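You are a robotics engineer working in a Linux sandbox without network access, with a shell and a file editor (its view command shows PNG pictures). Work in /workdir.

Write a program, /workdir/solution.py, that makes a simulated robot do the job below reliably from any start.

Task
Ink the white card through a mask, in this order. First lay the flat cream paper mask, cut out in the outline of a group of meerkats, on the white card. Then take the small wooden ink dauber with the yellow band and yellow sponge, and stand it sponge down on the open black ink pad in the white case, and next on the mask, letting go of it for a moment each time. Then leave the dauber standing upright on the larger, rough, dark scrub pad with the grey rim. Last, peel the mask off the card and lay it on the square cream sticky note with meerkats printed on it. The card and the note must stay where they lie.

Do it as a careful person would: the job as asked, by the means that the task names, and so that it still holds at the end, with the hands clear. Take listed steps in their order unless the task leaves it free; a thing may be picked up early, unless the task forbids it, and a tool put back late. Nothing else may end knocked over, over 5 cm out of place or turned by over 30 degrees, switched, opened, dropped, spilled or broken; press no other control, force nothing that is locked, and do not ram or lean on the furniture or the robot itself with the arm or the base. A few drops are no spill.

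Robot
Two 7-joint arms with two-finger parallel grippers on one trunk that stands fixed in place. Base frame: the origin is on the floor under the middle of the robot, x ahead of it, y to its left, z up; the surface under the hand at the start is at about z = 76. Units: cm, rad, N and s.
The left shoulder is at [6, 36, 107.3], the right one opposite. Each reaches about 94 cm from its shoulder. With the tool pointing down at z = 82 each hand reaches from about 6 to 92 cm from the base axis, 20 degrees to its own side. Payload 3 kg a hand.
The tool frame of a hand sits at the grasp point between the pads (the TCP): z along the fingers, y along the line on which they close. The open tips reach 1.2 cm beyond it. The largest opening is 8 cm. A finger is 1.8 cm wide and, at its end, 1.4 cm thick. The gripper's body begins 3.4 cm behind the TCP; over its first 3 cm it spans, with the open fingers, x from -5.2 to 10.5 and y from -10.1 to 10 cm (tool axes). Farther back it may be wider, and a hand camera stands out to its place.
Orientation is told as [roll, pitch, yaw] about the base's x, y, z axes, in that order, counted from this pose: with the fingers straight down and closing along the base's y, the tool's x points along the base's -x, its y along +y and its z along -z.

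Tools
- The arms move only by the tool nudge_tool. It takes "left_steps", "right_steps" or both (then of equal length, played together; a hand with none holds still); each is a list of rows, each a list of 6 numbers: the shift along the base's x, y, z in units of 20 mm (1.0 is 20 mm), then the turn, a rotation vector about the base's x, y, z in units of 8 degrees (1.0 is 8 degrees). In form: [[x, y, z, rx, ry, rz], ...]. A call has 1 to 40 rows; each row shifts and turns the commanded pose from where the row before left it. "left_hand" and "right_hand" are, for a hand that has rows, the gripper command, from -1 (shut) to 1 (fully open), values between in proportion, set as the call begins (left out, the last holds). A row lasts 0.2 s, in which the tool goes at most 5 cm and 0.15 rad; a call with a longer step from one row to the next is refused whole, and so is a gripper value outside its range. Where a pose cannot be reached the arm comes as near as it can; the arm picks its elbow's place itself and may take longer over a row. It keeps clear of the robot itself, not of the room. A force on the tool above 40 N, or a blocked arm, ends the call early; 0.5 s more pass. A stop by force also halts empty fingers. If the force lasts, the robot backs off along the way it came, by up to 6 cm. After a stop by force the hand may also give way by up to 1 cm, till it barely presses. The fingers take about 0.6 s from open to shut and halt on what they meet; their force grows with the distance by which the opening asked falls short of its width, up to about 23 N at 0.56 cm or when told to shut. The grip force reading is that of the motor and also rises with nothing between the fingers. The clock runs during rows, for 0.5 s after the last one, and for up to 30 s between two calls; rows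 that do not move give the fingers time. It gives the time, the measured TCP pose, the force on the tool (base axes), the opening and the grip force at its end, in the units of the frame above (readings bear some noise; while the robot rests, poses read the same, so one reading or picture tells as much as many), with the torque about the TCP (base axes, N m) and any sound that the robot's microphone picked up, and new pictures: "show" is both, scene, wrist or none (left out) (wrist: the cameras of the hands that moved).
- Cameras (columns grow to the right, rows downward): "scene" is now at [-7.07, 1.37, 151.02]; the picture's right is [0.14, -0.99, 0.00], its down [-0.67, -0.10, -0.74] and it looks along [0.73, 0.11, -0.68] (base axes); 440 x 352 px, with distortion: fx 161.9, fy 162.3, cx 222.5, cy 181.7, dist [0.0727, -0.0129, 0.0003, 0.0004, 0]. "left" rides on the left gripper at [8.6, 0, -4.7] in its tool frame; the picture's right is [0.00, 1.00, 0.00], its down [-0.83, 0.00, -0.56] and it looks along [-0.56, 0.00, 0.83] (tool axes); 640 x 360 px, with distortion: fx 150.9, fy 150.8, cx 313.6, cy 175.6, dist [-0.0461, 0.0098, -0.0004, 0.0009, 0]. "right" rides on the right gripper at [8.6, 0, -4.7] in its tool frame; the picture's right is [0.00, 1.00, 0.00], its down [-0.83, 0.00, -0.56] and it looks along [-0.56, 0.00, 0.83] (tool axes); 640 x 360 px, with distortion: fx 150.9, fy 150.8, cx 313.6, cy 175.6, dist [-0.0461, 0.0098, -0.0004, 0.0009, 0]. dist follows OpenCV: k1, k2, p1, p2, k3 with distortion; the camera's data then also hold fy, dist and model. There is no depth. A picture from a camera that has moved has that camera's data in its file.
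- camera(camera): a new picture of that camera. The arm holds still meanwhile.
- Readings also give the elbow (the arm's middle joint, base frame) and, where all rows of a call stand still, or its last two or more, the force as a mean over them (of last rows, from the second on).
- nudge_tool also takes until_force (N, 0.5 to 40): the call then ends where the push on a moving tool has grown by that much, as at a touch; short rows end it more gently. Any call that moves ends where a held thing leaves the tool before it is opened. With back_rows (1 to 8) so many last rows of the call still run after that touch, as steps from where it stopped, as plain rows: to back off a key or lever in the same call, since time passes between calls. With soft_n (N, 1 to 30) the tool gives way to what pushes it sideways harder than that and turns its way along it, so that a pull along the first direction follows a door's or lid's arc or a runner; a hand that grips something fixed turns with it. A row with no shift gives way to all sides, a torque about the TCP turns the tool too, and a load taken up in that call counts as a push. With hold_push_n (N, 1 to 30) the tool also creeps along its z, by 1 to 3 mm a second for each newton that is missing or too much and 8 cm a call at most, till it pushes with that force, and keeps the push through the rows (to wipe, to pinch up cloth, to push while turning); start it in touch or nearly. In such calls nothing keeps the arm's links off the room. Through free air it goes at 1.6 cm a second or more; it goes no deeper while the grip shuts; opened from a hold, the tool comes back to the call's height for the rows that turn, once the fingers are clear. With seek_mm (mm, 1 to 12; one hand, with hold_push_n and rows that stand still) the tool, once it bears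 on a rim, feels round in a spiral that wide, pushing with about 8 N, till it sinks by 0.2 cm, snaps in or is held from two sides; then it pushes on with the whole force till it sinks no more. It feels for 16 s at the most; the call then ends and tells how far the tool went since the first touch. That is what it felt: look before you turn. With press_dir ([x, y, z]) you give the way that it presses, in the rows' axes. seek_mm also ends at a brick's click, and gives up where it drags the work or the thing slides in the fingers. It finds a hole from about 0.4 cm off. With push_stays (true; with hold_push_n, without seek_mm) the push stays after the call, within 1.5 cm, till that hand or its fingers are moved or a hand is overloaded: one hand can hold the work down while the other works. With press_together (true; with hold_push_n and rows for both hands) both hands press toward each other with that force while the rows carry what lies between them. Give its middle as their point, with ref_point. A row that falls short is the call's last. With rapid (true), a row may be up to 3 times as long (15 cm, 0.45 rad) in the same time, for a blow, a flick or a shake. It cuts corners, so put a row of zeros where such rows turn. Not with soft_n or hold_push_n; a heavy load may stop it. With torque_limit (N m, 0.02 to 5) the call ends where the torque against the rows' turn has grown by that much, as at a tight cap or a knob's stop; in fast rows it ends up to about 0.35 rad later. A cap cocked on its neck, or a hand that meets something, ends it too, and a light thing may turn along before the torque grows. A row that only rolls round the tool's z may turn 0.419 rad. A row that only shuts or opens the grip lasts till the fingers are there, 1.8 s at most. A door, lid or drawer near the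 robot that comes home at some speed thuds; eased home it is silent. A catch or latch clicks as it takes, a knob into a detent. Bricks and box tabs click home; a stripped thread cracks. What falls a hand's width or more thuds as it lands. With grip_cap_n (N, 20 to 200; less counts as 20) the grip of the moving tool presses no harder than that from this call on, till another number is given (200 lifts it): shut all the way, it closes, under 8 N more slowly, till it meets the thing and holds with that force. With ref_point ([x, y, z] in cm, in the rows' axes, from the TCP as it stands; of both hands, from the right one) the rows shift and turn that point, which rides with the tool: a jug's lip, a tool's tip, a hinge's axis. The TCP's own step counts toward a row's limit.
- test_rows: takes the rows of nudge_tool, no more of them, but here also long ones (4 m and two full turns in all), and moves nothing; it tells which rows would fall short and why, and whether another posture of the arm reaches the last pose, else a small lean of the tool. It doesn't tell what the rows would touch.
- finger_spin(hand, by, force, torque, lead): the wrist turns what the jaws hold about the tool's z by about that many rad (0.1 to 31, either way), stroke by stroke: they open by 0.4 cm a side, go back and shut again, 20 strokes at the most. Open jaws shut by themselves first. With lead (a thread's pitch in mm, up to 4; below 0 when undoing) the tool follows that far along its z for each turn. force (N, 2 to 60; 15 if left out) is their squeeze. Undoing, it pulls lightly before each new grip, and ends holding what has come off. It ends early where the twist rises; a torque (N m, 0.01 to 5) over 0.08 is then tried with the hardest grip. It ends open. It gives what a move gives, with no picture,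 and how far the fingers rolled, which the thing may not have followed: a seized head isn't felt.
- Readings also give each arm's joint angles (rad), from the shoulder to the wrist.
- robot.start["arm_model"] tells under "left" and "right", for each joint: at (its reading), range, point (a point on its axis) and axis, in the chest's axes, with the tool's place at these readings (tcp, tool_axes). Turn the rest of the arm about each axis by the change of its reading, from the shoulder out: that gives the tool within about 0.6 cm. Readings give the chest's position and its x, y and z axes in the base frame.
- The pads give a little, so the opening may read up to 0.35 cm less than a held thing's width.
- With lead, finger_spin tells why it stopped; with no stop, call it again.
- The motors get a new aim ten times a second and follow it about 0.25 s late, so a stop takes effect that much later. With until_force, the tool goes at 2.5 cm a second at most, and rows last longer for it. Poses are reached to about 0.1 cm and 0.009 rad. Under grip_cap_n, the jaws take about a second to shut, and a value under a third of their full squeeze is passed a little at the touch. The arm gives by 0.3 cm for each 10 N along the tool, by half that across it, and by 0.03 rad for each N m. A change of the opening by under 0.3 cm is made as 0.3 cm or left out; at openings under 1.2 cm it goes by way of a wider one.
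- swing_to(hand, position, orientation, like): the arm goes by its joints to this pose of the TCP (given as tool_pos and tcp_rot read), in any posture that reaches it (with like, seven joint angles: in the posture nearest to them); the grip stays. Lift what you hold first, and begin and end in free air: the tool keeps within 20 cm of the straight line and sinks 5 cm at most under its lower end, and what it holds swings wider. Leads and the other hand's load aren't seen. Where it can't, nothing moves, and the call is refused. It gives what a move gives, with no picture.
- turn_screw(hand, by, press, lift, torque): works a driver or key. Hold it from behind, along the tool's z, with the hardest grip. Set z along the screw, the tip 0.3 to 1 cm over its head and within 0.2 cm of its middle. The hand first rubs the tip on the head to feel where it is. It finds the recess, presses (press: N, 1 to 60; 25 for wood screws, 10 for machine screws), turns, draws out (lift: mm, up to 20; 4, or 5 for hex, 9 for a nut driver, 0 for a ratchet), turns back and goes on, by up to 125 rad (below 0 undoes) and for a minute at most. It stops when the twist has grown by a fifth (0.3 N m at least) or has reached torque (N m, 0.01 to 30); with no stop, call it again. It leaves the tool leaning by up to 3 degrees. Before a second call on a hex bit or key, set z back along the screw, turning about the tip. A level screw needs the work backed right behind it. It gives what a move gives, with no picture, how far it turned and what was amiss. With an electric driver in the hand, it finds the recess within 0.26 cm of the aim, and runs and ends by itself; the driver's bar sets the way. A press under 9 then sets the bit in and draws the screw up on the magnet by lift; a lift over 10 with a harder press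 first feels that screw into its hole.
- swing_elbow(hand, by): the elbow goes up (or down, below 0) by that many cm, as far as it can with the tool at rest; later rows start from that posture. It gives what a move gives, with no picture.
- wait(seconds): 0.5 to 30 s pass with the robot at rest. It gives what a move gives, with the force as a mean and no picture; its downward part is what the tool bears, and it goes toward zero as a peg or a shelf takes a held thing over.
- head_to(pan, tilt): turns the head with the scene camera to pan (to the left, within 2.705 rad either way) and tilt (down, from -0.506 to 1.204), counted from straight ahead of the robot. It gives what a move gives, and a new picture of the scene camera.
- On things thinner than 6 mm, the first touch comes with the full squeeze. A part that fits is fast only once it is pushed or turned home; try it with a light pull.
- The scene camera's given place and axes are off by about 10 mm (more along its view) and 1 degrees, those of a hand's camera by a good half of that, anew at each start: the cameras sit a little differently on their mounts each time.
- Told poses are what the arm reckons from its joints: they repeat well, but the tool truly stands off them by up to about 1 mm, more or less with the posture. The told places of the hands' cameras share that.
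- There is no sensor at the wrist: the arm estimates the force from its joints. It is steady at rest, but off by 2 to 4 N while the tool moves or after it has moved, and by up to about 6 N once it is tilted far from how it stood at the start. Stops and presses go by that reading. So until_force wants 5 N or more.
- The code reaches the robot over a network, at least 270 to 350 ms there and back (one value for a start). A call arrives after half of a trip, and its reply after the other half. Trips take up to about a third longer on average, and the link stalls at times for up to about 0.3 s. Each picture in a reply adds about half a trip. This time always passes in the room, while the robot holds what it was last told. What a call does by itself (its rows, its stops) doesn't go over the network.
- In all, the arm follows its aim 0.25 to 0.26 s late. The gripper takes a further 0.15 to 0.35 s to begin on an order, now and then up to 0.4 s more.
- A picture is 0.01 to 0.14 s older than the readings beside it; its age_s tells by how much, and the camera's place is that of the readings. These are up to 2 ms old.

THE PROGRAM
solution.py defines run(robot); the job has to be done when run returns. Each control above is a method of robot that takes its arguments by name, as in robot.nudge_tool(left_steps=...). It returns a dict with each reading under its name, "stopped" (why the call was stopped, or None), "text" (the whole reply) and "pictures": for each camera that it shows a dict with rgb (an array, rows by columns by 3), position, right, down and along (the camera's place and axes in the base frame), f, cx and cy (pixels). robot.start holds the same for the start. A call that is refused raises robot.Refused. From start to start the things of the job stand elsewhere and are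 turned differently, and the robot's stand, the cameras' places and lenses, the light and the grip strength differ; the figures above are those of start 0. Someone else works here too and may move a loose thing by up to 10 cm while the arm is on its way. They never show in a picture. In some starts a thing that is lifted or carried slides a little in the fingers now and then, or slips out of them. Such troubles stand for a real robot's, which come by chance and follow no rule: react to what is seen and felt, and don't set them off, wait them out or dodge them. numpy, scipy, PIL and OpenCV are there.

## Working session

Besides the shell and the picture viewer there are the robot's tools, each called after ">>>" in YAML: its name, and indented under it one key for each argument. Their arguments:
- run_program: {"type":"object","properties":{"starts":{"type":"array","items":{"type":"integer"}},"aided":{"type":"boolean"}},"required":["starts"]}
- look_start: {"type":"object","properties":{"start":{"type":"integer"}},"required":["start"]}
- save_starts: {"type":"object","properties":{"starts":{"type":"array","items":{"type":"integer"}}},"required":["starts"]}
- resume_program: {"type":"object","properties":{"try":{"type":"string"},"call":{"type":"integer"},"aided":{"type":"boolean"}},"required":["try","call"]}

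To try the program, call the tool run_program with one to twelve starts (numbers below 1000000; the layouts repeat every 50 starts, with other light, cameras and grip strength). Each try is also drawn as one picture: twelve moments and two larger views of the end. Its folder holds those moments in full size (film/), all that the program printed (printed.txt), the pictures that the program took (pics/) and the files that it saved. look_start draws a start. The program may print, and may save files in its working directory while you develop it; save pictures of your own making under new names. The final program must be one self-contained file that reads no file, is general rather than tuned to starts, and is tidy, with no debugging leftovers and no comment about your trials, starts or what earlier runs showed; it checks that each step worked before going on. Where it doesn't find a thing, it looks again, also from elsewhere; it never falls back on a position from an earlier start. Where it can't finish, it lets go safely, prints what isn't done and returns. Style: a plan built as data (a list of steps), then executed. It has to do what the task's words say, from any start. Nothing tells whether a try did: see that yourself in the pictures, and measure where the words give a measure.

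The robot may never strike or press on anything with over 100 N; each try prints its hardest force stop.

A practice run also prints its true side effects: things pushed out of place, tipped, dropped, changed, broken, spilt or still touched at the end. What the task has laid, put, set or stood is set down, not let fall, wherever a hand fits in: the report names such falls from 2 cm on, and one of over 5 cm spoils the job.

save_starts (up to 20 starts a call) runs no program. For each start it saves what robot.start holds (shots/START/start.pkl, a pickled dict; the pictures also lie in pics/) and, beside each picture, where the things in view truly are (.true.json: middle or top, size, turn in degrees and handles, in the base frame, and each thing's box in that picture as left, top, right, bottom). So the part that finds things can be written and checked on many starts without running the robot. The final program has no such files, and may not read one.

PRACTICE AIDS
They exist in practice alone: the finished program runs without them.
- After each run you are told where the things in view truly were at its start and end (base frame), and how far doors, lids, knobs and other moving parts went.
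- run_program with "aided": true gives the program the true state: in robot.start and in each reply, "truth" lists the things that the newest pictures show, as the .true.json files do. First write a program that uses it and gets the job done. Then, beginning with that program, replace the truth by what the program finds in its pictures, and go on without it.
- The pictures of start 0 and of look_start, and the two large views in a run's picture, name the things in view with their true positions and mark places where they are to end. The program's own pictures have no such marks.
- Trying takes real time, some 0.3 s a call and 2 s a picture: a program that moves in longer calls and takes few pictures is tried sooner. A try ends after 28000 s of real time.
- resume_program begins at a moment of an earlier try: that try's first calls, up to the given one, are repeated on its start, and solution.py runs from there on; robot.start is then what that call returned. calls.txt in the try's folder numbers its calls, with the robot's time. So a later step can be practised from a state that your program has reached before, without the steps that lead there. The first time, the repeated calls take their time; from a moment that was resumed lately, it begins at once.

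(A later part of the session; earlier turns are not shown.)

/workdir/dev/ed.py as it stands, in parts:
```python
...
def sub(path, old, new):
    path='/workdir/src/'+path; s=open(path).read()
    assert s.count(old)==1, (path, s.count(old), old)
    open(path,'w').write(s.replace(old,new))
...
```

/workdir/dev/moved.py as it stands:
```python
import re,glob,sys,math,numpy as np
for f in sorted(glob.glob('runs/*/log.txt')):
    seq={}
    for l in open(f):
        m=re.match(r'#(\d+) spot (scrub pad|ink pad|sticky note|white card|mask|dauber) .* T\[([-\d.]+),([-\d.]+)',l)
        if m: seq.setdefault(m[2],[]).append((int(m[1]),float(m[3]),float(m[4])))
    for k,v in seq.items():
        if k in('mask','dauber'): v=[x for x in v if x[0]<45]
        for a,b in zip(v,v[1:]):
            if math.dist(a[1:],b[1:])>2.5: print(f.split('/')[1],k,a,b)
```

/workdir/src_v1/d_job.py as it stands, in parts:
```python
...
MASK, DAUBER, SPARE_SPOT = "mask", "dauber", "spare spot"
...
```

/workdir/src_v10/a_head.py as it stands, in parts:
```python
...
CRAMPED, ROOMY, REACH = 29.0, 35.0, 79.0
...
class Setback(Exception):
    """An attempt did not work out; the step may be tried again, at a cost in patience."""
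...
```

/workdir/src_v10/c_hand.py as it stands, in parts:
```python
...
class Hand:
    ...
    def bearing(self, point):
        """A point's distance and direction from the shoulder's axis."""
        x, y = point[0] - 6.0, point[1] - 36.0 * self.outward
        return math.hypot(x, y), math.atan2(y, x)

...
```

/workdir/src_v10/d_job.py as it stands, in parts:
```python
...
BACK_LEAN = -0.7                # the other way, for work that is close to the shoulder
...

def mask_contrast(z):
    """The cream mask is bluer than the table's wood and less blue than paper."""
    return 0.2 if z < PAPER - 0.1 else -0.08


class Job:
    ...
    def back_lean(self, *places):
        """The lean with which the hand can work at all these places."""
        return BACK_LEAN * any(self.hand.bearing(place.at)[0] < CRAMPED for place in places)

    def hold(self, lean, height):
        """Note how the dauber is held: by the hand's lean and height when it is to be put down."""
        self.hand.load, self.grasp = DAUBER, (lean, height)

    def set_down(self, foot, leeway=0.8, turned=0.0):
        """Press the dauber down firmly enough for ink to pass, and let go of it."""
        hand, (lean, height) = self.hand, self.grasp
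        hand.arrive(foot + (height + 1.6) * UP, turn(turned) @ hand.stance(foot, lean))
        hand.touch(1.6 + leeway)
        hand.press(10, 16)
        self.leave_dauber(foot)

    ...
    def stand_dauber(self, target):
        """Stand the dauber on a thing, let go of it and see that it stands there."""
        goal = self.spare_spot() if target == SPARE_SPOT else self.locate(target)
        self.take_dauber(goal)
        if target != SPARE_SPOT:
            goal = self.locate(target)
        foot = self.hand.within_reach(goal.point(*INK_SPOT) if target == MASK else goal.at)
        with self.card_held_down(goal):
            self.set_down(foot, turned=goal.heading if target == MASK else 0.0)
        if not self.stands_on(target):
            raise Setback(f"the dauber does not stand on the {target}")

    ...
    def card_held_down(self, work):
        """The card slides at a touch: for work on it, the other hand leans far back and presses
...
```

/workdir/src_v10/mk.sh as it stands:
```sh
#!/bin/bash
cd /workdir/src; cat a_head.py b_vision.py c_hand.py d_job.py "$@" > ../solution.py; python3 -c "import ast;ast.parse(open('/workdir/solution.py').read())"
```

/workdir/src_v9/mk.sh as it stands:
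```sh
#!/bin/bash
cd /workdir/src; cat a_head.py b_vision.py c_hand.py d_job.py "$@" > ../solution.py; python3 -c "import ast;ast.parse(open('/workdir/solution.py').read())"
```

```bash
cd /workdir; python3 dev/moved.py | grep -v dauber; cat dev/ed.py; grep -n "CRAMPED" src/*.py; awk '/leave the dauber on the scrub/{f=1} f' runs/069_start66/log.txt | grep -v '^  \.' | cut -c1-150 | head -30
```

```text
069_start65 white card (144, 56.5, 1.2) (181, 57.8, 3.5)
069_start66 scrub pad (188, 40.8, 28.4) (208, 32.7, 32.8)
069_start70 white card (231, 60.0, 3.4) (254, 64.0, -1.6)
081_start109 scrub pad (191, 54.2, 28.6) (193, 59.4, 34.9)
092_start108 white card (165, 56.0, 5.5) (257, 59.2, 4.9)
092_start117 white card (128, 56.7, 10.2) (314, 61.9, 10.7)
092_start117 scrub pad (181, 33.2, 36.9) (184, 33.6, 46.6)
104_start155 scrub pad (175, 59.7, 24.1) (177, 68.3, 25.4)
import re
def sub(path, old, new):
    path='/workdir/src/'+path; s=open(path).read()
    assert s.count(old)==1, (path, s.count(old), old)
    open(path,'w').write(s.replace(old,new))
a,b,c,d,z='a_head.py','b_vision.py','c_hand.py','d_job.py','z_dev.py'
src/a_head.py:24:CRAMPED, ROOMY, REACH = 29.0, 35.0, 79.0
src/c_hand.py:177:        self.travel(self.within_reach(np.array(point, float), CRAMPED), facing(yaw))
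src/d_job.py:166:        return BACK_LEAN * any(self.hand.bearing(place.at)[0] < CRAMPED for place in places)
== 161 leave the dauber on the scrub pad
#170 calib [8.23,0.10,-4.06,-0.00] wood 0.12
#172 spot scrub pad none T[40.8,28.4,76.7] 
#174 spot scrub pad [40.59,28.39,77.40] 86.0 s0.75 T[40.8,28.4,76.7] 
#176 spot scrub pad [40.80,28.58,77.40] 85.0 s0.78 T[40.8,28.4,76.7] 
#178 spot dauber [55.84,4.29,76.33] 0.0 s0.89 T[56.0,4.3,78.9] tilt 6
#183 gripped w1.79
!! leave the dauber on the scrub pad: the dauber slipped out of the fingers
#188 spot scrub pad [40.80,28.58,77.40] 85.0 s0.78 T[40.8,28.4,76.7] 
#190 spot dauber none T[41.7,14.4,77.0] tilt 92
#192 spot dauber [41.59,14.30,76.00] 249.0 s0.96 FALLEN T[41.7,14.4,77.0] tilt 92
#194 spot dauber [41.60,14.48,76.00] 246.0 s0.94 FALLEN T[41.7,14.4,77.0] tilt 92
#199 straddle True 1.67
#201 gripped w1.68
!! leave the dauber on the scrub pad: the dauber slipped out of the fingers
#208 spot scrub pad none T[32.7,32.8,76.7] 
#212 spot scrub pad none T[32.7,32.8,76.7] 
#214 spot scrub pad none T[32.7,32.8,76.7] 
#217 spot scrub pad none T[32.7,32.8,76.7] 
#220 spot scrub pad none T[32.7,32.8,76.7] 
#222 spot scrub pad none T[32.7,32.8,76.7] 
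#224 spot scrub pad [32.46,32.74,77.40] 86.0 s0.69 T[32.7,32.8,76.7] 
#227 spot scrub pad [32.68,32.92,77.40] 85.0 s0.78 T[32.7,32.8,76.7] 
#232 spot dauber [40.46,11.43,76.00] 246.0 s0.96 FALLEN T[40.6,11.4,77.0] tilt 92
#237 straddle True 1.62
#239 gripped w1.68
#245 spot scrub pad [32.68,32.92,77.40] 84.0 s0.78 T[32.7,32.8,76.7] 
#262 spot dauber [32.09,32.91,77.40] 0.0 s0.95 T[32.1,32.9,79.9] tilt 0
#268 spot scrub pad [32.68,32.92,77.40] 85.0 s0.78 T[32.7,32.8,76.7] 
    T[55.4,4.4,76.4][53.9,7.7,76.4,54.1,1.0,76.4,57.1,3.3,77.0,57.1,4.4,77.0]77.0 T[56.1,5.5,76.3][51.0,11.9,76.3,51.0,-0.8,7 T[32.1,32.9,79.9] tilt 0
```

```bash
cd /workdir; python3 - <<'EOF'
exec(open('/workdir/dev/ed.py').read())
sub(a,"CRAMPED, ROOMY, REACH = 29.0, 35.0, 79.0","CRAMPED, ROOMY, REACH = 31.0, 35.0, 79.0")
sub(d,'''        """The lean with which the hand can work at all these places."""
        return BACK_LEAN * any(self.hand.bearing(place.at)[0] < CRAMPED for place in places)''',
'''        """The lean with which the hand can work at all these places, with room to spare."""
        return BACK_LEAN * any(self.hand.bearing(place.at)[0] < CRAMPED + 2 for place in places)''')
sub(d,'''        with self.card_held_down(goal):
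            self.set_down(foot, turned=''','''        if self.hand.bearing(foot)[0] < CRAMPED and not self.grasp.lean:
            raise Setback(f"the {target} is now too near the shoulder for this grip")
        with self.card_held_down(goal):
            self.set_down(foot, turned=''')
sub(d,'''        self.hand.load, self.grasp = DAUBER, (lean, height)''','''        self.hand.load, self.grasp = DAUBER, Grasp(lean, height)''')
sub(d,'''def mask_contrast(z):''','''Grasp = collections.namedtuple("Grasp", "lean height")


def mask_contrast(z):''')
EOF
sed -n 14,32p src/d_job.py; cd src; ./mk.sh z_dev.py
```

```text
AWKWARD_GRIPS = ((1.7, 0, 0, 3.4), (0, 0, 90, 6.6), (-1.7, 0, 0, 3.4),
                 *((0, aside, skew, 6.6) for skew in (90, 70, 110) for aside in (0.6, -0.6)),
                 *((along, aside, 0, 3.4) for along in (1.7, -1.7) for aside in (0.4, -0.4)))
# Tries at the mask: how much of its head has to be turned up, how far a fingertip bites in if it
# isn't, the fingertips' gap above the ground, and the least opening that shows a sound pinch.
MASK_GRIPS = ((0.25, 0.12, 0.17, 0.05), (0.7, 0.2, 0.17, 0.05), (0.7, 0.05, 0.1, 0.05),
              (0.9, 0.3, 0.17, 0.03), (0.9, 0.15, 0.03, 0.0))
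LEAN = 0.35                     # toward the camera, as far as that still clears the low things
BACK_LEAN = -0.7                # the other way, for work that is close to the shoulder
HOLDING_LEAN = -0.83            # and as far as the table allows, to keep clear of the other hand


Grasp = collections.namedtuple("Grasp", "lean height")


def mask_contrast(z):
    """The cream mask is bluer than the table's wood and less blue than paper."""
    return 0.2 if z < PAPER - 0.1 else -0.08
```

>>> run_program:
  starts: [47,4,0,18,34,25,28,117]
  aided: true

```text
start 47: the program ran to its end; ended at 598 s after 303 calls; force stops 0; side effects: none; picture: runs/109_start47/film.png
truly, at the start (base frame, cm): flat meerkat mask middle [41.4, 0.0, 76.0], its own corners [[40.0, 3.4, 76.0], [40.0, -3.4, 76.0], [43.9, -1.2, 76.0], [44.1, -0.1, 76.0]], 100% lying open; white stamped card middle [55.9, 5.6, 76.3], its own corners [[50.8, 11.9, 76.3], [50.8, -0.8, 76.3], [61.0, -0.8, 76.3], [61.0, 11.9, 76.3]], 100% lying open; yellow ink dauber middle [38.9, 9.3, 78.5], turned 134.0 degrees; black ink pad middle [69.3, -16.2, 77.7], turned -84.0 degrees; stamp scrub pad middle [35.3, 36.7, 76.7], turned -7.0 degrees; stamped sticky note middle [53.8, -9.3, 76.5], its own corners [[50.0, -5.5, 76.3], [50.0, -13.1, 76.3], [57.6, -13.0, 76.8], [57.5, -5.4, 76.8]], 100% lying open; ink pad lid middle [69.3, -16.2, 76.7], turned -84.0 degrees; blue cap middle [71.0, 43.0, 77.6], turned -90.0 degrees; blue ink cube middle [71.0, 43.0, 76.8], turned -90.0 degrees; red cap middle [69.0, 50.0, 77.6], turned -90.0 degrees; red ink cube middle [69.0, 50.0, 76.8], turned -90.0 degrees; grid paper pad middle [61.7, -2.1, 76.1], turned -90.0 degrees; lid of the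 red ink pad middle [64.7, -45.0, 77.7], turned to -0.0 degrees (shut 0.0, open 170.0); red ink pad middle [65.0, -45.0, 76.7], turned -90.0 degrees; disc magnet middle [54.0, 63.6, 77.4], turned -90.0 degrees; disc magnet middle [51.3, 63.6, 77.4], turned -90.0 degrees
truly, at the end (base frame, cm): flat meerkat mask middle [53.3, -9.5, 76.5], its own corners [[51.7, -6.2, 76.3], [52.2, -13.0, 76.3], [54.5, -10.5, 77.4], [54.5, -9.4, 77.3]], 100% lying open; white stamped card middle [56.1, 5.5, 76.3], its own corners [[51.0, 11.8, 76.3], [51.1, -0.9, 76.3], [61.2, -0.8, 76.3], [61.1, 11.9, 76.3]], 100% lying open; yellow ink dauber middle [35.3, 36.8, 79.9], turned 43.0 degrees; black ink pad middle [69.5, -16.1, 77.7], turned -84.0 degrees; stamp scrub pad middle [35.3, 36.7, 76.7], turned -7.0 degrees; stamped sticky note middle [53.8, -9.3, 76.3], its own corners [[50.0, -5.5, 76.3], [50.1, -13.1, 76.3], [57.6, -13.1, 76.3], [57.6, -5.5, 76.3]], 100% lying open; cream card middle [51.5, -46.0, 76.0], its own corners [[47.5, -41.0, 76.0], [48.1, -51.4, 76.0], [55.5, -51.0, 76.0], [54.9, -40.6, 76.0]], 100% lying open; lid of the red ink pad middle [64.7, -45.0, 77.7], turned to -0.0 degrees (shut 0.0, open 170.0); red ink pad middle [65.0, -45.0, 76.7], turned -90.0 degrees; blue card middle [51.0, -60.0, 76.0], its own corners [[47.7, -54.5, 76.0], [46.9, -65.0, 76.0], [54.3, -65.5, 76.0], [55.1, -55.0, 76.0]], 100% lying open; blue cap middle [71.0, 43.0, 77.6], turned -90.0 degrees; red cap middle [69.0, 50.0, 77.6], turned -90.0 degrees; blue ink cube middle [71.0, 43.0, 76.8], turned -90.0 degrees; red ink cube middle [69.0, 50.0, 76.8], turned -90.0 degrees; lid of the blue ink pad middle [64.7, -60.0, 77.7], turned to -0.0 degrees (shut 0.0, open 170.0);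 blue ink pad middle [65.0, -60.0, 76.7], turned -90.0 degrees
truly, parts that move: lid of the red ink pad turns from 0 (shut) to 170 (open) degrees: -0 at the start, -0 to -0 on the way, -0 at the end; lid of the blue ink pad turns from 0 (shut) to 170 (open) degrees: -0 at the start, -0 to -0 on the way, -0 at the end

start 4: the program ran to its end; ended at 550 s after 275 calls; force stops 0; side effects: none; picture: runs/109_start4/film.png
truly, at the start (base frame, cm): flat meerkat mask middle [41.4, -5.0, 76.0], its own corners [[40.0, -1.6, 76.0], [40.0, -8.4, 76.0], [43.9, -6.2, 76.0], [44.1, -5.1, 76.0]], 100% lying open; white stamped card middle [55.9, 0.6, 76.3], its own corners [[50.8, 6.9, 76.3], [50.8, -5.8, 76.3], [61.0, -5.8, 76.3], [61.0, 6.9, 76.3]], 100% lying open; yellow ink dauber middle [39.5, -25.3, 78.5], turned 15.0 degrees; black ink pad middle [69.3, -21.2, 77.7], turned -84.0 degrees; stamp scrub pad middle [28.7, 15.5, 76.7], turned 157.0 degrees; stamped sticky note middle [53.8, -14.3, 76.5], its own corners [[50.0, -10.5, 76.3], [50.0, -18.1, 76.3], [57.6, -18.0, 76.8], [57.5, -10.4, 76.8]], 100% lying open; meerkat stamp middle [69.1, 4.4, 78.3], turned -87.0 degrees; cream card middle [51.5, -51.0, 76.0], its own corners [[47.5, -46.0, 76.0], [48.1, -56.4, 76.0], [55.5, -56.0, 76.0], [54.9, -45.6, 76.0]], 100% lying open; large acrylic block middle [69.8, 3.9, 77.1], turned -86.0 degrees; lid of the red ink pad middle [64.7, -50.0, 77.7], turned to -0.0 degrees (shut 0.0, open 170.0); red ink pad middle [65.0, -50.0, 76.7], turned -90.0 degrees; blue cap middle [71.0, 38.0, 77.6], turned -90.0 degrees; blue ink cube middle [71.0, 38.0, 76.8], turned -90.0 degrees; grid paper pad middle [61.7, -7.1, 76.1], turned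 -90.0 degrees; ink pad lid middle [69.3, -21.2, 76.7], turned -84.0 degrees; red cap middle [69.0, 45.0, 77.6], turned -90.0 degrees
truly, at the end (base frame, cm): flat meerkat mask middle [53.3, -14.4, 76.5], its own corners [[51.7, -11.1, 76.3], [52.3, -17.9, 76.3], [54.7, -15.4, 77.4], [54.6, -14.3, 77.4]], 100% lying open; white stamped card middle [56.1, 0.5, 76.3], its own corners [[51.0, 6.8, 76.3], [51.1, -5.9, 76.3], [61.2, -5.8, 76.3], [61.2, 6.9, 76.3]], 100% lying open; yellow ink dauber middle [28.6, 15.7, 79.9], turned -122.0 degrees; black ink pad middle [69.4, -21.1, 77.7], turned -84.0 degrees; stamp scrub pad middle [28.7, 15.5, 76.7], turned 157.0 degrees; stamped sticky note middle [53.8, -14.3, 76.3], its own corners [[50.0, -10.5, 76.3], [50.1, -18.1, 76.3], [57.6, -18.1, 76.3], [57.6, -10.5, 76.3]], 100% lying open; cream card middle [51.5, -51.0, 76.0], its own corners [[47.5, -46.0, 76.0], [48.1, -56.4, 76.0], [55.5, -56.0, 76.0], [54.9, -45.6, 76.0]], 100% lying open; lid of the red ink pad middle [64.7, -50.0, 77.7], turned to -0.0 degrees (shut 0.0, open 170.0); red ink pad middle [65.0, -50.0, 76.7], turned -90.0 degrees; red cap middle [69.0, 45.0, 77.6], turned -90.0 degrees; red ink cube middle [69.0, 45.0, 76.8], turned -90.0 degrees; blue cap middle [71.0, 38.0, 77.6], turned -90.0 degrees; blue ink cube middle [71.0, 38.0, 76.8], turned -90.0 degrees; blue card middle [51.0, -65.0, 76.0], its own corners [[47.7, -59.5, 76.0], [46.9, -70.0, 76.0], [54.3, -70.5, 76.0], [55.1, -60.0, 76.0]], 100% lying open; ink pad lid middle [69.3, -21.2, 76.7], turned -84.0 degrees; stamping press middle [60.5, 65.0, 77.3], turned -90.0 degrees
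truly, parts that move: lid of the red ink pad turns from 0 (shut) to 170 (open) degrees: -0 at the start, -0 to -0 on the way, -0 at the end; lid of the blue ink pad turns from 0 (shut) to 170 (open) degrees: -0 at the start, -0 to -0 on the way, -0 at the end

start 0: the program ran to its end; ended at 556 s after 273 calls; force stops 0; side effects: none; picture: runs/109_start0/film.png
truly, at the start (base frame, cm): flat meerkat mask middle [51.4, -10.0, 76.0], its own corners [[50.0, -6.6, 76.0], [50.0, -13.4, 76.0], [53.9, -11.2, 76.0], [54.1, -10.1, 76.0]], 100% lying open; white stamped card middle [65.9, -4.5, 76.3], its own corners [[60.8, 1.9, 76.3], [60.8, -10.8, 76.3], [71.0, -10.8, 76.3], [71.0, 1.9, 76.3]], 100% lying open; yellow ink dauber middle [63.8, -45.7, 78.5], turned -142.0 degrees; black ink pad middle [79.3, -26.2, 77.7], turned -84.0 degrees; stamp scrub pad middle [36.5, 32.1, 76.7], turned 49.0 degrees; stamped sticky note middle [63.8, -19.3, 76.5], its own corners [[60.0, -15.5, 76.3], [60.0, -23.1, 76.3], [67.6, -23.1, 76.8], [67.5, -15.5, 76.8]], 100% lying open; cream card middle [61.5, -56.0, 76.0], its own corners [[57.5, -51.0, 76.0], [58.1, -61.4, 76.0], [65.5, -61.1, 76.0], [64.9, -50.6, 76.0]], 100% lying open; ink pad lid middle [79.3, -26.2, 76.7], turned -84.0 degrees; lid of the red ink pad middle [74.7, -55.0, 77.7], turned to -0.0 degrees (shut 0.0, open 170.0); meerkat stamp middle [79.1, -0.6, 78.3], turned -87.0 degrees; grid paper pad middle [71.7, -12.1, 76.1], turned -90.0 degrees; red ink pad middle [75.0, -55.0, 76.7], turned -90.0 degrees; large acrylic block middle [79.8, -1.1, 77.1], turned -86.0 degrees; blue card middle [61.0, -70.0, 76.0], its own corners [[57.7, -64.5, 76.0], [56.9, -75.0, 76.0],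 [64.3, -75.5, 76.0], [65.0, -65.0, 76.0]], 100% lying open; blue cap middle [81.0, 33.0, 77.6], turned -90.0 degrees; blue ink cube middle [81.0, 33.0, 76.8], turned -90.0 degrees
truly, at the end (base frame, cm): flat meerkat mask middle [63.4, -19.3, 76.5], its own corners [[61.9, -16.0, 76.3], [62.3, -22.7, 76.3], [64.8, -20.5, 77.4], [64.7, -19.4, 77.5]], 100% lying open; white stamped card middle [66.1, -4.5, 76.3], its own corners [[61.0, 1.9, 76.3], [61.0, -10.8, 76.3], [71.1, -10.8, 76.3], [71.2, 1.9, 76.3]], 100% lying open; yellow ink dauber middle [36.6, 32.2, 79.9], turned 115.0 degrees; black ink pad middle [79.3, -26.2, 77.7], turned -84.0 degrees; stamp scrub pad middle [36.5, 32.1, 76.7], turned 49.0 degrees; stamped sticky note middle [63.8, -19.3, 76.3], its own corners [[60.0, -15.5, 76.3], [60.1, -23.1, 76.3], [67.6, -23.1, 76.3], [67.6, -15.5, 76.3]], 100% lying open; disc magnet middle [61.3, 53.6, 77.4], turned -90.0 degrees; disc magnet middle [64.0, 53.6, 77.4], turned -90.0 degrees; cream card middle [61.5, -56.0, 76.0], its own corners [[57.5, -51.0, 76.0], [58.1, -61.4, 76.0], [65.5, -61.1, 76.0], [64.9, -50.6, 76.0]], 100% lying open; stamping press middle [70.5, 60.0, 77.3], turned -90.0 degrees; lid of the red ink pad middle [74.7, -55.0, 77.7], turned to -0.0 degrees (shut 0.0, open 170.0); red cap middle [79.0, 40.0, 77.6], turned -90.0 degrees; red ink cube middle [79.0, 40.0, 76.8], turned -90.0 degrees; red ink pad middle [75.0, -55.0, 76.7], turned -90.0 degrees; blue card middle [61.0, -70.0, 76.0], its own corners [[57.7, -64.5, 76.0], [56.9, -75.0, 76.0], [64.3, -75.5, 76.0], [65.0, -65.0, 76.0]], 100% lying open
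truly, parts that move: lid of the red ink pad turns from 0 (shut) to 170 (open) degrees: -0 at the start, -0 to -0 on the way, -0 at the end; lid of the blue ink pad turns from 0 (shut) to 170 (open) degrees: -0 at the start, -0 to -0 on the way, -0 at the end

start 18: the program ran to its end; ended at 571 s after 277 calls; force stops 1, the hardest at 40 N; side effects: none; picture: runs/109_start18/film.png
truly, at the start (base frame, cm): flat meerkat mask middle [41.4, -5.0, 76.0], its own corners [[40.0, -1.6, 76.0], [40.0, -8.4, 76.0], [43.9, -6.2, 76.0], [44.1, -5.1, 76.0]], 100% lying open; white stamped card middle [55.9, 0.5, 76.3], its own corners [[50.8, 6.9, 76.3], [50.8, -5.8, 76.3], [61.0, -5.8, 76.3], [61.0, 6.9, 76.3]], 100% lying open; yellow ink dauber middle [22.2, -3.9, 78.5], turned 123.0 degrees; black ink pad middle [69.3, -21.2, 77.7], turned -84.0 degrees; stamp scrub pad middle [34.1, 21.8, 76.7], turned -61.0 degrees; stamped sticky note middle [53.8, -14.3, 76.5], its own corners [[50.0, -10.5, 76.3], [50.0, -18.1, 76.3], [57.6, -18.1, 76.8], [57.5, -10.5, 76.8]], 100% lying open; meerkat stamp middle [69.1, 4.4, 78.3], turned -87.0 degrees; ink pad lid middle [69.3, -21.2, 76.7], turned -84.0 degrees; large acrylic block middle [69.8, 3.9, 77.1], turned -86.0 degrees; grid paper pad middle [61.7, -7.1, 76.1], turned -90.0 degrees; cream card middle [51.5, -51.0, 76.0], its own corners [[47.5, -46.0, 76.0], [48.1, -56.4, 76.0], [55.5, -56.1, 76.0], [54.9, -45.6, 76.0]], 100% lying open; lid of the red ink pad middle [64.7, -50.0, 77.7], turned to -0.0 degrees (shut 0.0, open 170.0); blue cap middle [71.0, 38.0, 77.6], turned -90.0 degrees; red ink pad middle [65.0, -50.0, 76.7], turned -90.0 degrees; blue ink cube middle [71.0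, 38.0, 76.8], turned -90.0 degrees; red cap middle [69.0, 45.0, 77.6], turned -90.0 degrees
truly, at the end (base frame, cm): flat meerkat mask middle [53.5, -14.4, 76.5], its own corners [[52.0, -11.1, 76.3], [52.4, -17.8, 76.3], [54.7, -15.4, 77.6], [54.6, -14.3, 77.5]], 100% lying open; white stamped card middle [56.2, 0.4, 76.3], its own corners [[51.1, 6.8, 76.3], [51.1, -5.9, 76.3], [61.3, -5.9, 76.3], [61.2, 6.8, 76.3]], 100% lying open; yellow ink dauber middle [34.0, 22.0, 79.9], turned 1.0 degrees; black ink pad middle [69.4, -21.2, 77.7], turned -84.0 degrees; stamp scrub pad middle [34.1, 21.8, 76.7], turned -61.0 degrees; stamped sticky note middle [53.9, -14.3, 76.3], its own corners [[50.0, -10.5, 76.3], [50.1, -18.1, 76.3], [57.6, -18.1, 76.3], [57.6, -10.5, 76.3]], 100% lying open; cream card middle [51.5, -51.0, 76.0], its own corners [[47.5, -46.0, 76.0], [48.1, -56.4, 76.0], [55.5, -56.1, 76.0], [54.9, -45.6, 76.0]], 100% lying open; lid of the red ink pad middle [64.7, -50.0, 77.7], turned to -0.0 degrees (shut 0.0, open 170.0); red ink pad middle [65.0, -50.0, 76.7], turned -90.0 degrees; red cap middle [69.0, 45.0, 77.6], turned -90.0 degrees; red ink cube middle [69.0, 45.0, 76.8], turned -90.0 degrees; blue cap middle [71.0, 38.0, 77.6], turned -90.0 degrees; blue ink cube middle [71.0, 38.0, 76.8], turned -90.0 degrees; blue card middle [51.0, -65.0, 76.0], its own corners [[47.7, -59.5, 76.0], [46.9, -70.0, 76.0], [54.3, -70.5, 76.0], [55.0, -60.0, 76.0]], 100% lying open; ink pad lid middle [69.4, -21.2, 76.7], turned -84.0 degrees; stamping press middle [60.5, 65.0, 77.3], turned -90.0 degrees
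truly, parts that move: lid of the red ink pad turns from 0 (shut) to 170 (open) degrees: -0 at the start, -0 to -0 on the way, -0 at the end; lid of the stamping press turns from 0 (shut) to 112 (open) degrees: 112 at the start, 112 to 112 on the way, 112 at the end; lid of the blue ink pad turns from 0 (shut) to 170 (open) degrees: -0 at the start, -0 to -0 on the way, -0 at the end

start 34: the program ran to its end; ended at 624 s after 305 calls; force stops 1, the hardest at 40 N; side effects: none; picture: runs/109_start34/film.png
truly, at the start (base frame, cm): flat meerkat mask middle [41.4, 0.0, 76.0], its own corners [[40.0, 3.4, 76.0], [40.0, -3.4, 76.0], [43.9, -1.2, 76.0], [44.1, -0.1, 76.0]], 100% lying open; white stamped card middle [55.9, 5.6, 76.3], its own corners [[50.8, 11.9, 76.3], [50.8, -0.8, 76.3], [61.0, -0.8, 76.3], [61.0, 11.9, 76.3]], 100% lying open; yellow ink dauber middle [32.4, -6.6, 78.5], turned -81.0 degrees; black ink pad middle [69.3, -16.2, 77.7], turned -84.0 degrees; stamp scrub pad middle [24.5, 10.4, 76.6], turned -177.0 degrees; stamped sticky note middle [53.8, -9.3, 76.5], its own corners [[50.0, -5.5, 76.3], [50.0, -13.1, 76.3], [57.6, -13.0, 76.8], [57.5, -5.4, 76.8]], 100% lying open; meerkat stamp middle [69.1, 9.4, 78.3], turned -87.0 degrees; ink pad lid middle [69.3, -16.2, 76.7], turned -84.0 degrees; large acrylic block middle [69.8, 8.9, 77.1], turned -86.0 degrees; lid of the red ink pad middle [64.7, -45.0, 77.7], turned to -0.0 degrees (shut 0.0, open 170.0); grid paper pad middle [61.7, -2.1, 76.1], turned -90.0 degrees; blue cap middle [71.0, 43.0, 77.6], turned -90.0 degrees; red ink pad middle [65.0, -45.0, 76.7], turned -90.0 degrees; blue ink cube middle [71.0, 43.0, 76.8], turned -90.0 degrees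; small acrylic block middle [87.0, 20.0, 76.8], turned -95.0 degrees; cream card middle [51.5, -46.0, 76.0], its own corners [[47.5, -41.0, 76.0], [48.1, -51.4, 76.0], [55.5, -51.0, 76.0], [54.9, -40.6, 76.0]], 100% lying open
truly, at the end (base frame, cm): flat meerkat mask middle [53.1, -9.5, 76.5], its own corners [[51.6, -6.1, 76.3], [51.9, -12.9, 76.3], [54.5, -10.6, 77.5], [54.4, -9.5, 77.5]], 100% lying open; white stamped card middle [56.1, 5.6, 76.3], its own corners [[51.0, 12.0, 76.3], [51.0, -0.7, 76.3], [61.2, -0.8, 76.3], [61.2, 11.9, 76.3]], 100% lying open; yellow ink dauber middle [24.6, 10.8, 79.9], turned 130.0 degrees; black ink pad middle [69.5, -16.1, 77.7], turned -84.0 degrees; stamp scrub pad middle [24.5, 10.4, 76.6], turned -177.0 degrees; stamped sticky note middle [53.8, -9.3, 76.5], its own corners [[50.0, -5.5, 76.3], [50.1, -13.1, 76.3], [57.6, -13.0, 76.8], [57.6, -5.4, 76.8]], 100% lying open; cream card middle [51.5, -46.0, 76.0], its own corners [[47.5, -41.0, 76.0], [48.1, -51.4, 76.0], [55.5, -51.0, 76.0], [54.9, -40.6, 76.0]], 100% lying open; lid of the red ink pad middle [64.7, -45.0, 77.7], turned to -0.0 degrees (shut 0.0, open 170.0); red ink pad middle [65.0, -45.0, 76.7], turned -90.0 degrees; blue card middle [51.0, -60.0, 76.0], its own corners [[47.7, -54.5, 76.0], [46.9, -65.0, 76.0], [54.3, -65.5, 76.0], [55.1, -55.0, 76.0]], 100% lying open; disc magnet middle [51.3, 63.6, 77.4], turned -90.0 degrees; disc magnet middle [54.0, 63.6, 77.4], turned -90.0 degrees; blue cap middle [71.0, 43.0, 77.6], turned -90.0 degrees; red cap middle [69.0, 50.0, 77.6], turned -90.0 degrees; blue ink cube middle [71.0, 43.0, 76.8], turned -90.0 degrees; red ink cube middle [69.0, 50.0, 76.8], turned -90.0 degrees
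truly, parts that move: lid of the red ink pad turns from 0 (shut) to 170 (open) degrees: -0 at the start, -0 to -0 on the way, -0 at the end; lid of the blue ink pad turns from 0 (shut) to 170 (open) degrees: -0 at the start, -0 to -0 on the way, -0 at the end

start 25: the program ran to its end; ended at 557 s after 274 calls; force stops 0; side effects: none; picture: runs/109_start25/film.png
truly, at the start (base frame, cm): flat meerkat mask middle [41.4, 5.0, 76.0], its own corners [[40.0, 8.4, 76.0], [40.0, 1.6, 76.0], [43.9, 3.8, 76.0], [44.1, 4.9, 76.0]], 100% lying open; white stamped card middle [55.9, 10.6, 76.3], its own corners [[50.8, 16.9, 76.3], [50.8, 4.2, 76.3], [61.0, 4.2, 76.3], [61.0, 16.9, 76.3]], 100% lying open; yellow ink dauber middle [51.1, -24.9, 78.5], turned 2.0 degrees; black ink pad middle [69.3, -11.2, 77.7], turned -84.0 degrees; stamp scrub pad middle [24.6, 10.2, 76.7], turned -85.0 degrees; stamped sticky note middle [53.8, -4.3, 76.5], its own corners [[50.0, -0.5, 76.3], [50.0, -8.1, 76.3], [57.6, -8.0, 76.8], [57.5, -0.4, 76.8]], 100% lying open; cream card middle [51.5, -41.0, 76.0], its own corners [[47.5, -36.0, 76.0], [48.1, -46.4, 76.0], [55.5, -46.0, 76.0], [54.9, -35.6, 76.0]], 100% lying open; lid of the red ink pad middle [64.7, -40.0, 77.7], turned to -0.0 degrees (shut 0.0, open 170.0); red ink pad middle [65.0, -40.0, 76.7], turned -90.0 degrees; meerkat stamp middle [69.1, 14.4, 78.3], turned -87.0 degrees; large acrylic block middle [69.8, 13.9, 77.1], turned -86.0 degrees; grid paper pad middle [61.7, 2.9, 76.1], turned -90.0 degrees; blue card middle [51.0, -55.0, 76.0], its own corners [[47.7, -49.5, 76.0], [46.9, -60.0, 76.0], [54.3, -60.5, 76.0], [55.1, -50.0, 76.0]], 100% lying open; lid of the blue ink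 pad middle [64.7, -55.0, 77.7], turned to -0.0 degrees (shut 0.0, open 170.0); ink pad lid middle [69.3, -11.2, 76.7], turned -84.0 degrees; blue ink pad middle [65.0, -55.0, 76.7], turned -90.0 degrees
truly, at the end (base frame, cm): flat meerkat mask middle [53.1, -4.5, 76.5], its own corners [[51.6, -1.2, 76.3], [52.0, -7.9, 76.3], [54.6, -5.6, 77.3], [54.5, -4.5, 77.3]], 100% lying open; white stamped card middle [56.3, 10.4, 76.4], its own corners [[51.2, 16.8, 76.3], [51.2, 4.1, 76.3], [61.3, 4.1, 76.3], [61.3, 16.8, 76.3]], 100% lying open; yellow ink dauber middle [24.6, 10.3, 79.9], turned -140.0 degrees; black ink pad middle [69.4, -11.1, 77.7], turned -84.0 degrees; stamp scrub pad middle [24.6, 10.2, 76.7], turned -85.0 degrees; stamped sticky note middle [53.9, -4.3, 76.3], its own corners [[50.0, -0.5, 76.3], [50.1, -8.1, 76.3], [57.7, -8.1, 76.3], [57.6, -0.5, 76.3]], 100% lying open; cream card middle [51.5, -41.0, 76.0], its own corners [[47.5, -36.0, 76.0], [48.1, -46.4, 76.0], [55.5, -46.0, 76.0], [54.9, -35.6, 76.0]], 100% lying open; blue card middle [51.0, -55.0, 76.0], its own corners [[47.7, -49.5, 76.0], [46.9, -60.0, 76.0], [54.3, -60.5, 76.0], [55.1, -50.0, 76.0]], 100% lying open; lid of the red ink pad middle [64.7, -40.0, 77.7], turned to -0.0 degrees (shut 0.0, open 170.0); red ink pad middle [65.0, -40.0, 76.7], turned -90.0 degrees; lid of the blue ink pad middle [64.7, -55.0, 77.7], turned to -0.0 degrees (shut 0.0, open 170.0); blue ink pad middle [65.0, -55.0, 76.7], turned -90.0 degrees; blue cap middle [71.0, 48.0, 77.6], turned -90.0 degrees; blue ink cube middle [71.0, 48.0, 76.8], turned -90.0 degrees; red cap middle [69.0, 55.0, 77.6], turned -90.0 degrees; red ink cube middle [69.0, 55.0, 76.8], turned -90.0 degrees
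truly, parts that move: lid of the red ink pad turns from 0 (shut) to 170 (open) degrees: -0 at the start, -0 to -0 on the way, -0 at the end; lid of the blue ink pad turns from 0 (shut) to 170 (open) degrees: -0 at the start, -0 to -0 on the way, -0 at the end

start 28: the program ran to its end; ended at 611 s after 304 calls; force stops 0; side effects: none; picture: runs/109_start28/film.png
truly, at the start (base frame, cm): flat meerkat mask middle [41.4, 0.0, 76.0], its own corners [[40.0, 3.4, 76.0], [40.0, -3.4, 76.0], [43.9, -1.2, 76.0], [44.1, -0.1, 76.0]], 100% lying open; white stamped card middle [55.9, 5.5, 76.3], its own corners [[50.8, 11.9, 76.3], [50.8, -0.8, 76.3], [61.0, -0.8, 76.3], [61.0, 11.9, 76.3]], 100% lying open; yellow ink dauber middle [22.8, -10.9, 78.5], turned -124.0 degrees; black ink pad middle [69.3, -16.2, 77.7], turned -84.0 degrees; stamp scrub pad middle [38.1, 33.7, 76.7], turned -8.0 degrees; stamped sticky note middle [53.8, -9.3, 76.5], its own corners [[50.0, -5.5, 76.3], [50.0, -13.1, 76.3], [57.6, -13.1, 76.8], [57.5, -5.5, 76.8]], 100% lying open; ink pad lid middle [69.3, -16.2, 76.7], turned -84.0 degrees; cream card middle [51.5, -46.0, 76.0], its own corners [[47.5, -41.0, 76.0], [48.1, -51.4, 76.0], [55.5, -51.1, 76.0], [54.9, -40.6, 76.0]], 100% lying open; lid of the red ink pad middle [64.7, -45.0, 77.7], turned to -0.0 degrees (shut 0.0, open 170.0); meerkat stamp middle [69.1, 9.4, 78.3], turned -87.0 degrees; red ink pad middle [65.0, -45.0, 76.7], turned -90.0 degrees; large acrylic block middle [69.8, 8.9, 77.1], turned -86.0 degrees; blue cap middle [71.0, 43.0, 77.6], turned -90.0 degrees; blue ink cube middle [71.0, 43.0, 76.8], turned -90.0 degrees; grid paper pad middle [61.7, -2.1, 76.1], turned -90.0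 degrees; red cap middle [69.0, 50.0, 77.6], turned -90.0 degrees
truly, at the end (base frame, cm): flat meerkat mask middle [53.4, -9.3, 76.5], its own corners [[51.8, -6.1, 76.3], [52.5, -12.8, 76.3], [54.4, -10.3, 77.5], [54.4, -9.2, 77.5]], 100% lying open; white stamped card middle [56.0, 5.5, 76.3], its own corners [[50.9, 11.9, 76.3], [50.9, -0.8, 76.3], [61.1, -0.8, 76.3], [61.1, 11.9, 76.3]], 100% lying open; yellow ink dauber middle [38.0, 33.7, 79.9], turned -8.0 degrees; black ink pad middle [69.3, -16.2, 77.7], turned -84.0 degrees; stamp scrub pad middle [38.1, 33.7, 76.7], turned -8.0 degrees; stamped sticky note middle [53.8, -9.3, 76.3], its own corners [[50.0, -5.5, 76.3], [50.1, -13.1, 76.3], [57.6, -13.1, 76.3], [57.6, -5.5, 76.3]], 100% lying open; cream card middle [51.5, -46.0, 76.0], its own corners [[47.5, -41.0, 76.0], [48.1, -51.4, 76.0], [55.5, -51.1, 76.0], [54.9, -40.6, 76.0]], 100% lying open; lid of the red ink pad middle [64.7, -45.0, 77.7], turned to -0.0 degrees (shut 0.0, open 170.0); red ink pad middle [65.0, -45.0, 76.7], turned -90.0 degrees; blue card middle [51.0, -60.0, 76.0], its own corners [[47.7, -54.5, 76.0], [46.9, -65.0, 76.0], [54.3, -65.5, 76.0], [55.0, -55.0, 76.0]], 100% lying open; blue cap middle [71.0, 43.0, 77.6], turned -90.0 degrees; red cap middle [69.0, 50.0, 77.6], turned -90.0 degrees; blue ink cube middle [71.0, 43.0, 76.8], turned -90.0 degrees; red ink cube middle [69.0, 50.0, 76.8], turned -90.0 degrees; lid of the blue ink pad middle [64.7, -60.0, 77.7], turned to -0.0 degrees (shut 0.0, open 170.0); blue ink pad middle [65.0, -60.0, 76.7], turned -90.0 degrees
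truly, parts that move: lid of the red ink pad turns from 0 (shut) to 170 (open) degrees: -0 at the start, -0 to -0 on the way, -0 at the end; lid of the blue ink pad turns from 0 (shut) to 170 (open) degrees: -0 at the start, -0 to -0 on the way, -0 at the end

start 117: the program ran to its end; ended at 600 s after 288 calls; force stops 0; side effects: none; picture: runs/109_start117/film.png
truly, at the start (base frame, cm): flat meerkat mask middle [41.4, 5.0, 76.0], its own corners [[40.0, 8.4, 76.0], [40.0, 1.6, 76.0], [43.9, 3.8, 76.0], [44.1, 4.9, 76.0]], 100% lying open; white stamped card middle [55.9, 10.5, 76.3], its own corners [[50.8, 16.9, 76.3], [50.8, 4.2, 76.3], [61.0, 4.2, 76.3], [61.0, 16.9, 76.3]], 100% lying open; yellow ink dauber middle [29.0, -28.8, 78.5], turned 145.0 degrees; black ink pad middle [69.3, -11.2, 77.7], turned -84.0 degrees; stamp scrub pad middle [33.2, 36.9, 76.7], turned -49.0 degrees; stamped sticky note middle [53.8, -4.3, 76.5], its own corners [[50.0, -0.5, 76.3], [50.0, -8.1, 76.3], [57.6, -8.1, 76.8], [57.5, -0.5, 76.8]], 100% lying open; lid of the red ink pad middle [64.7, -40.0, 77.7], turned to -0.0 degrees (shut 0.0, open 170.0); red ink pad middle [65.0, -40.0, 76.7], turned -90.0 degrees; ink pad lid middle [69.3, -11.2, 76.7], turned -84.0 degrees; cream card middle [51.5, -41.0, 76.0], its own corners [[47.5, -36.0, 76.0], [48.1, -46.4, 76.0], [55.5, -46.1, 76.0], [54.9, -35.6, 76.0]], 100% lying open; wooden sun stamp middle [82.5, -37.0, 77.2], turned -86.0 degrees; meerkat stamp middle [69.1, 14.4, 78.3], turned -87.0 degrees; birthday cling stamp middle [87.5, -18.0, 76.2], turned -88.0 degrees; wooden tree stamp middle [82.5, -44.8, 77.2], turned -96.0 degrees; lid of the blue ink pad middle [64.7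, -55.0, 77.7], turned to -0.0 degrees (shut 0.0, open 170.0); grid paper pad middle [61.7, 2.9, 76.1], turned -90.0 degrees
truly, at the end (base frame, cm): flat meerkat mask middle [53.3, -4.5, 76.5], its own corners [[52.0, -1.1, 76.3], [52.1, -7.8, 76.3], [54.6, -5.6, 77.5], [54.5, -4.5, 77.4]], 100% lying open; white stamped card middle [56.0, 10.6, 76.3], its own corners [[50.9, 16.9, 76.3], [50.9, 4.2, 76.3], [61.1, 4.2, 76.3], [61.1, 16.9, 76.3]], 100% lying open; yellow ink dauber middle [33.3, 37.0, 79.9], turned -43.0 degrees; black ink pad middle [69.4, -11.2, 77.7], turned -84.0 degrees; stamp scrub pad middle [33.2, 36.9, 76.7], turned -49.0 degrees; stamped sticky note middle [53.8, -4.3, 76.3], its own corners [[50.0, -0.5, 76.3], [50.1, -8.1, 76.3], [57.6, -8.1, 76.3], [57.6, -0.5, 76.3]], 100% lying open; cream card middle [51.5, -41.0, 76.0], its own corners [[47.5, -36.0, 76.0], [48.1, -46.4, 76.0], [55.5, -46.1, 76.0], [54.9, -35.6, 76.0]], 100% lying open; blue card middle [51.0, -55.0, 76.0], its own corners [[47.7, -49.5, 76.0], [46.9, -60.0, 76.0], [54.3, -60.5, 76.0], [55.0, -50.0, 76.0]], 100% lying open; lid of the red ink pad middle [64.7, -40.0, 77.7], turned to -0.0 degrees (shut 0.0, open 170.0); red ink pad middle [65.0, -40.0, 76.7], turned -90.0 degrees; lid of the blue ink pad middle [64.7, -55.0, 77.7], turned to -0.0 degrees (shut 0.0, open 170.0); blue ink pad middle [65.0, -55.0, 76.7], turned -90.0 degrees; blue cap middle [71.0, 48.0, 77.6], turned -90.0 degrees; blue ink cube middle [71.0, 48.0, 76.8], turned -90.0 degrees; red cap middle [69.0, 55.0, 77.6], turned -90.0 degrees; red ink cube middle [69.0, 55.0, 76.8], turned -90.0 degrees
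truly, parts that move: lid of the red ink pad turns from 0 (shut) to 170 (open) degrees: -0 at the start, -0 to -0 on the way, -0 at the end; lid of the blue ink pad turns from 0 (shut) to 170 (open) degrees: -0 at the start, -0 to -0 on the way, -0 at the end
```

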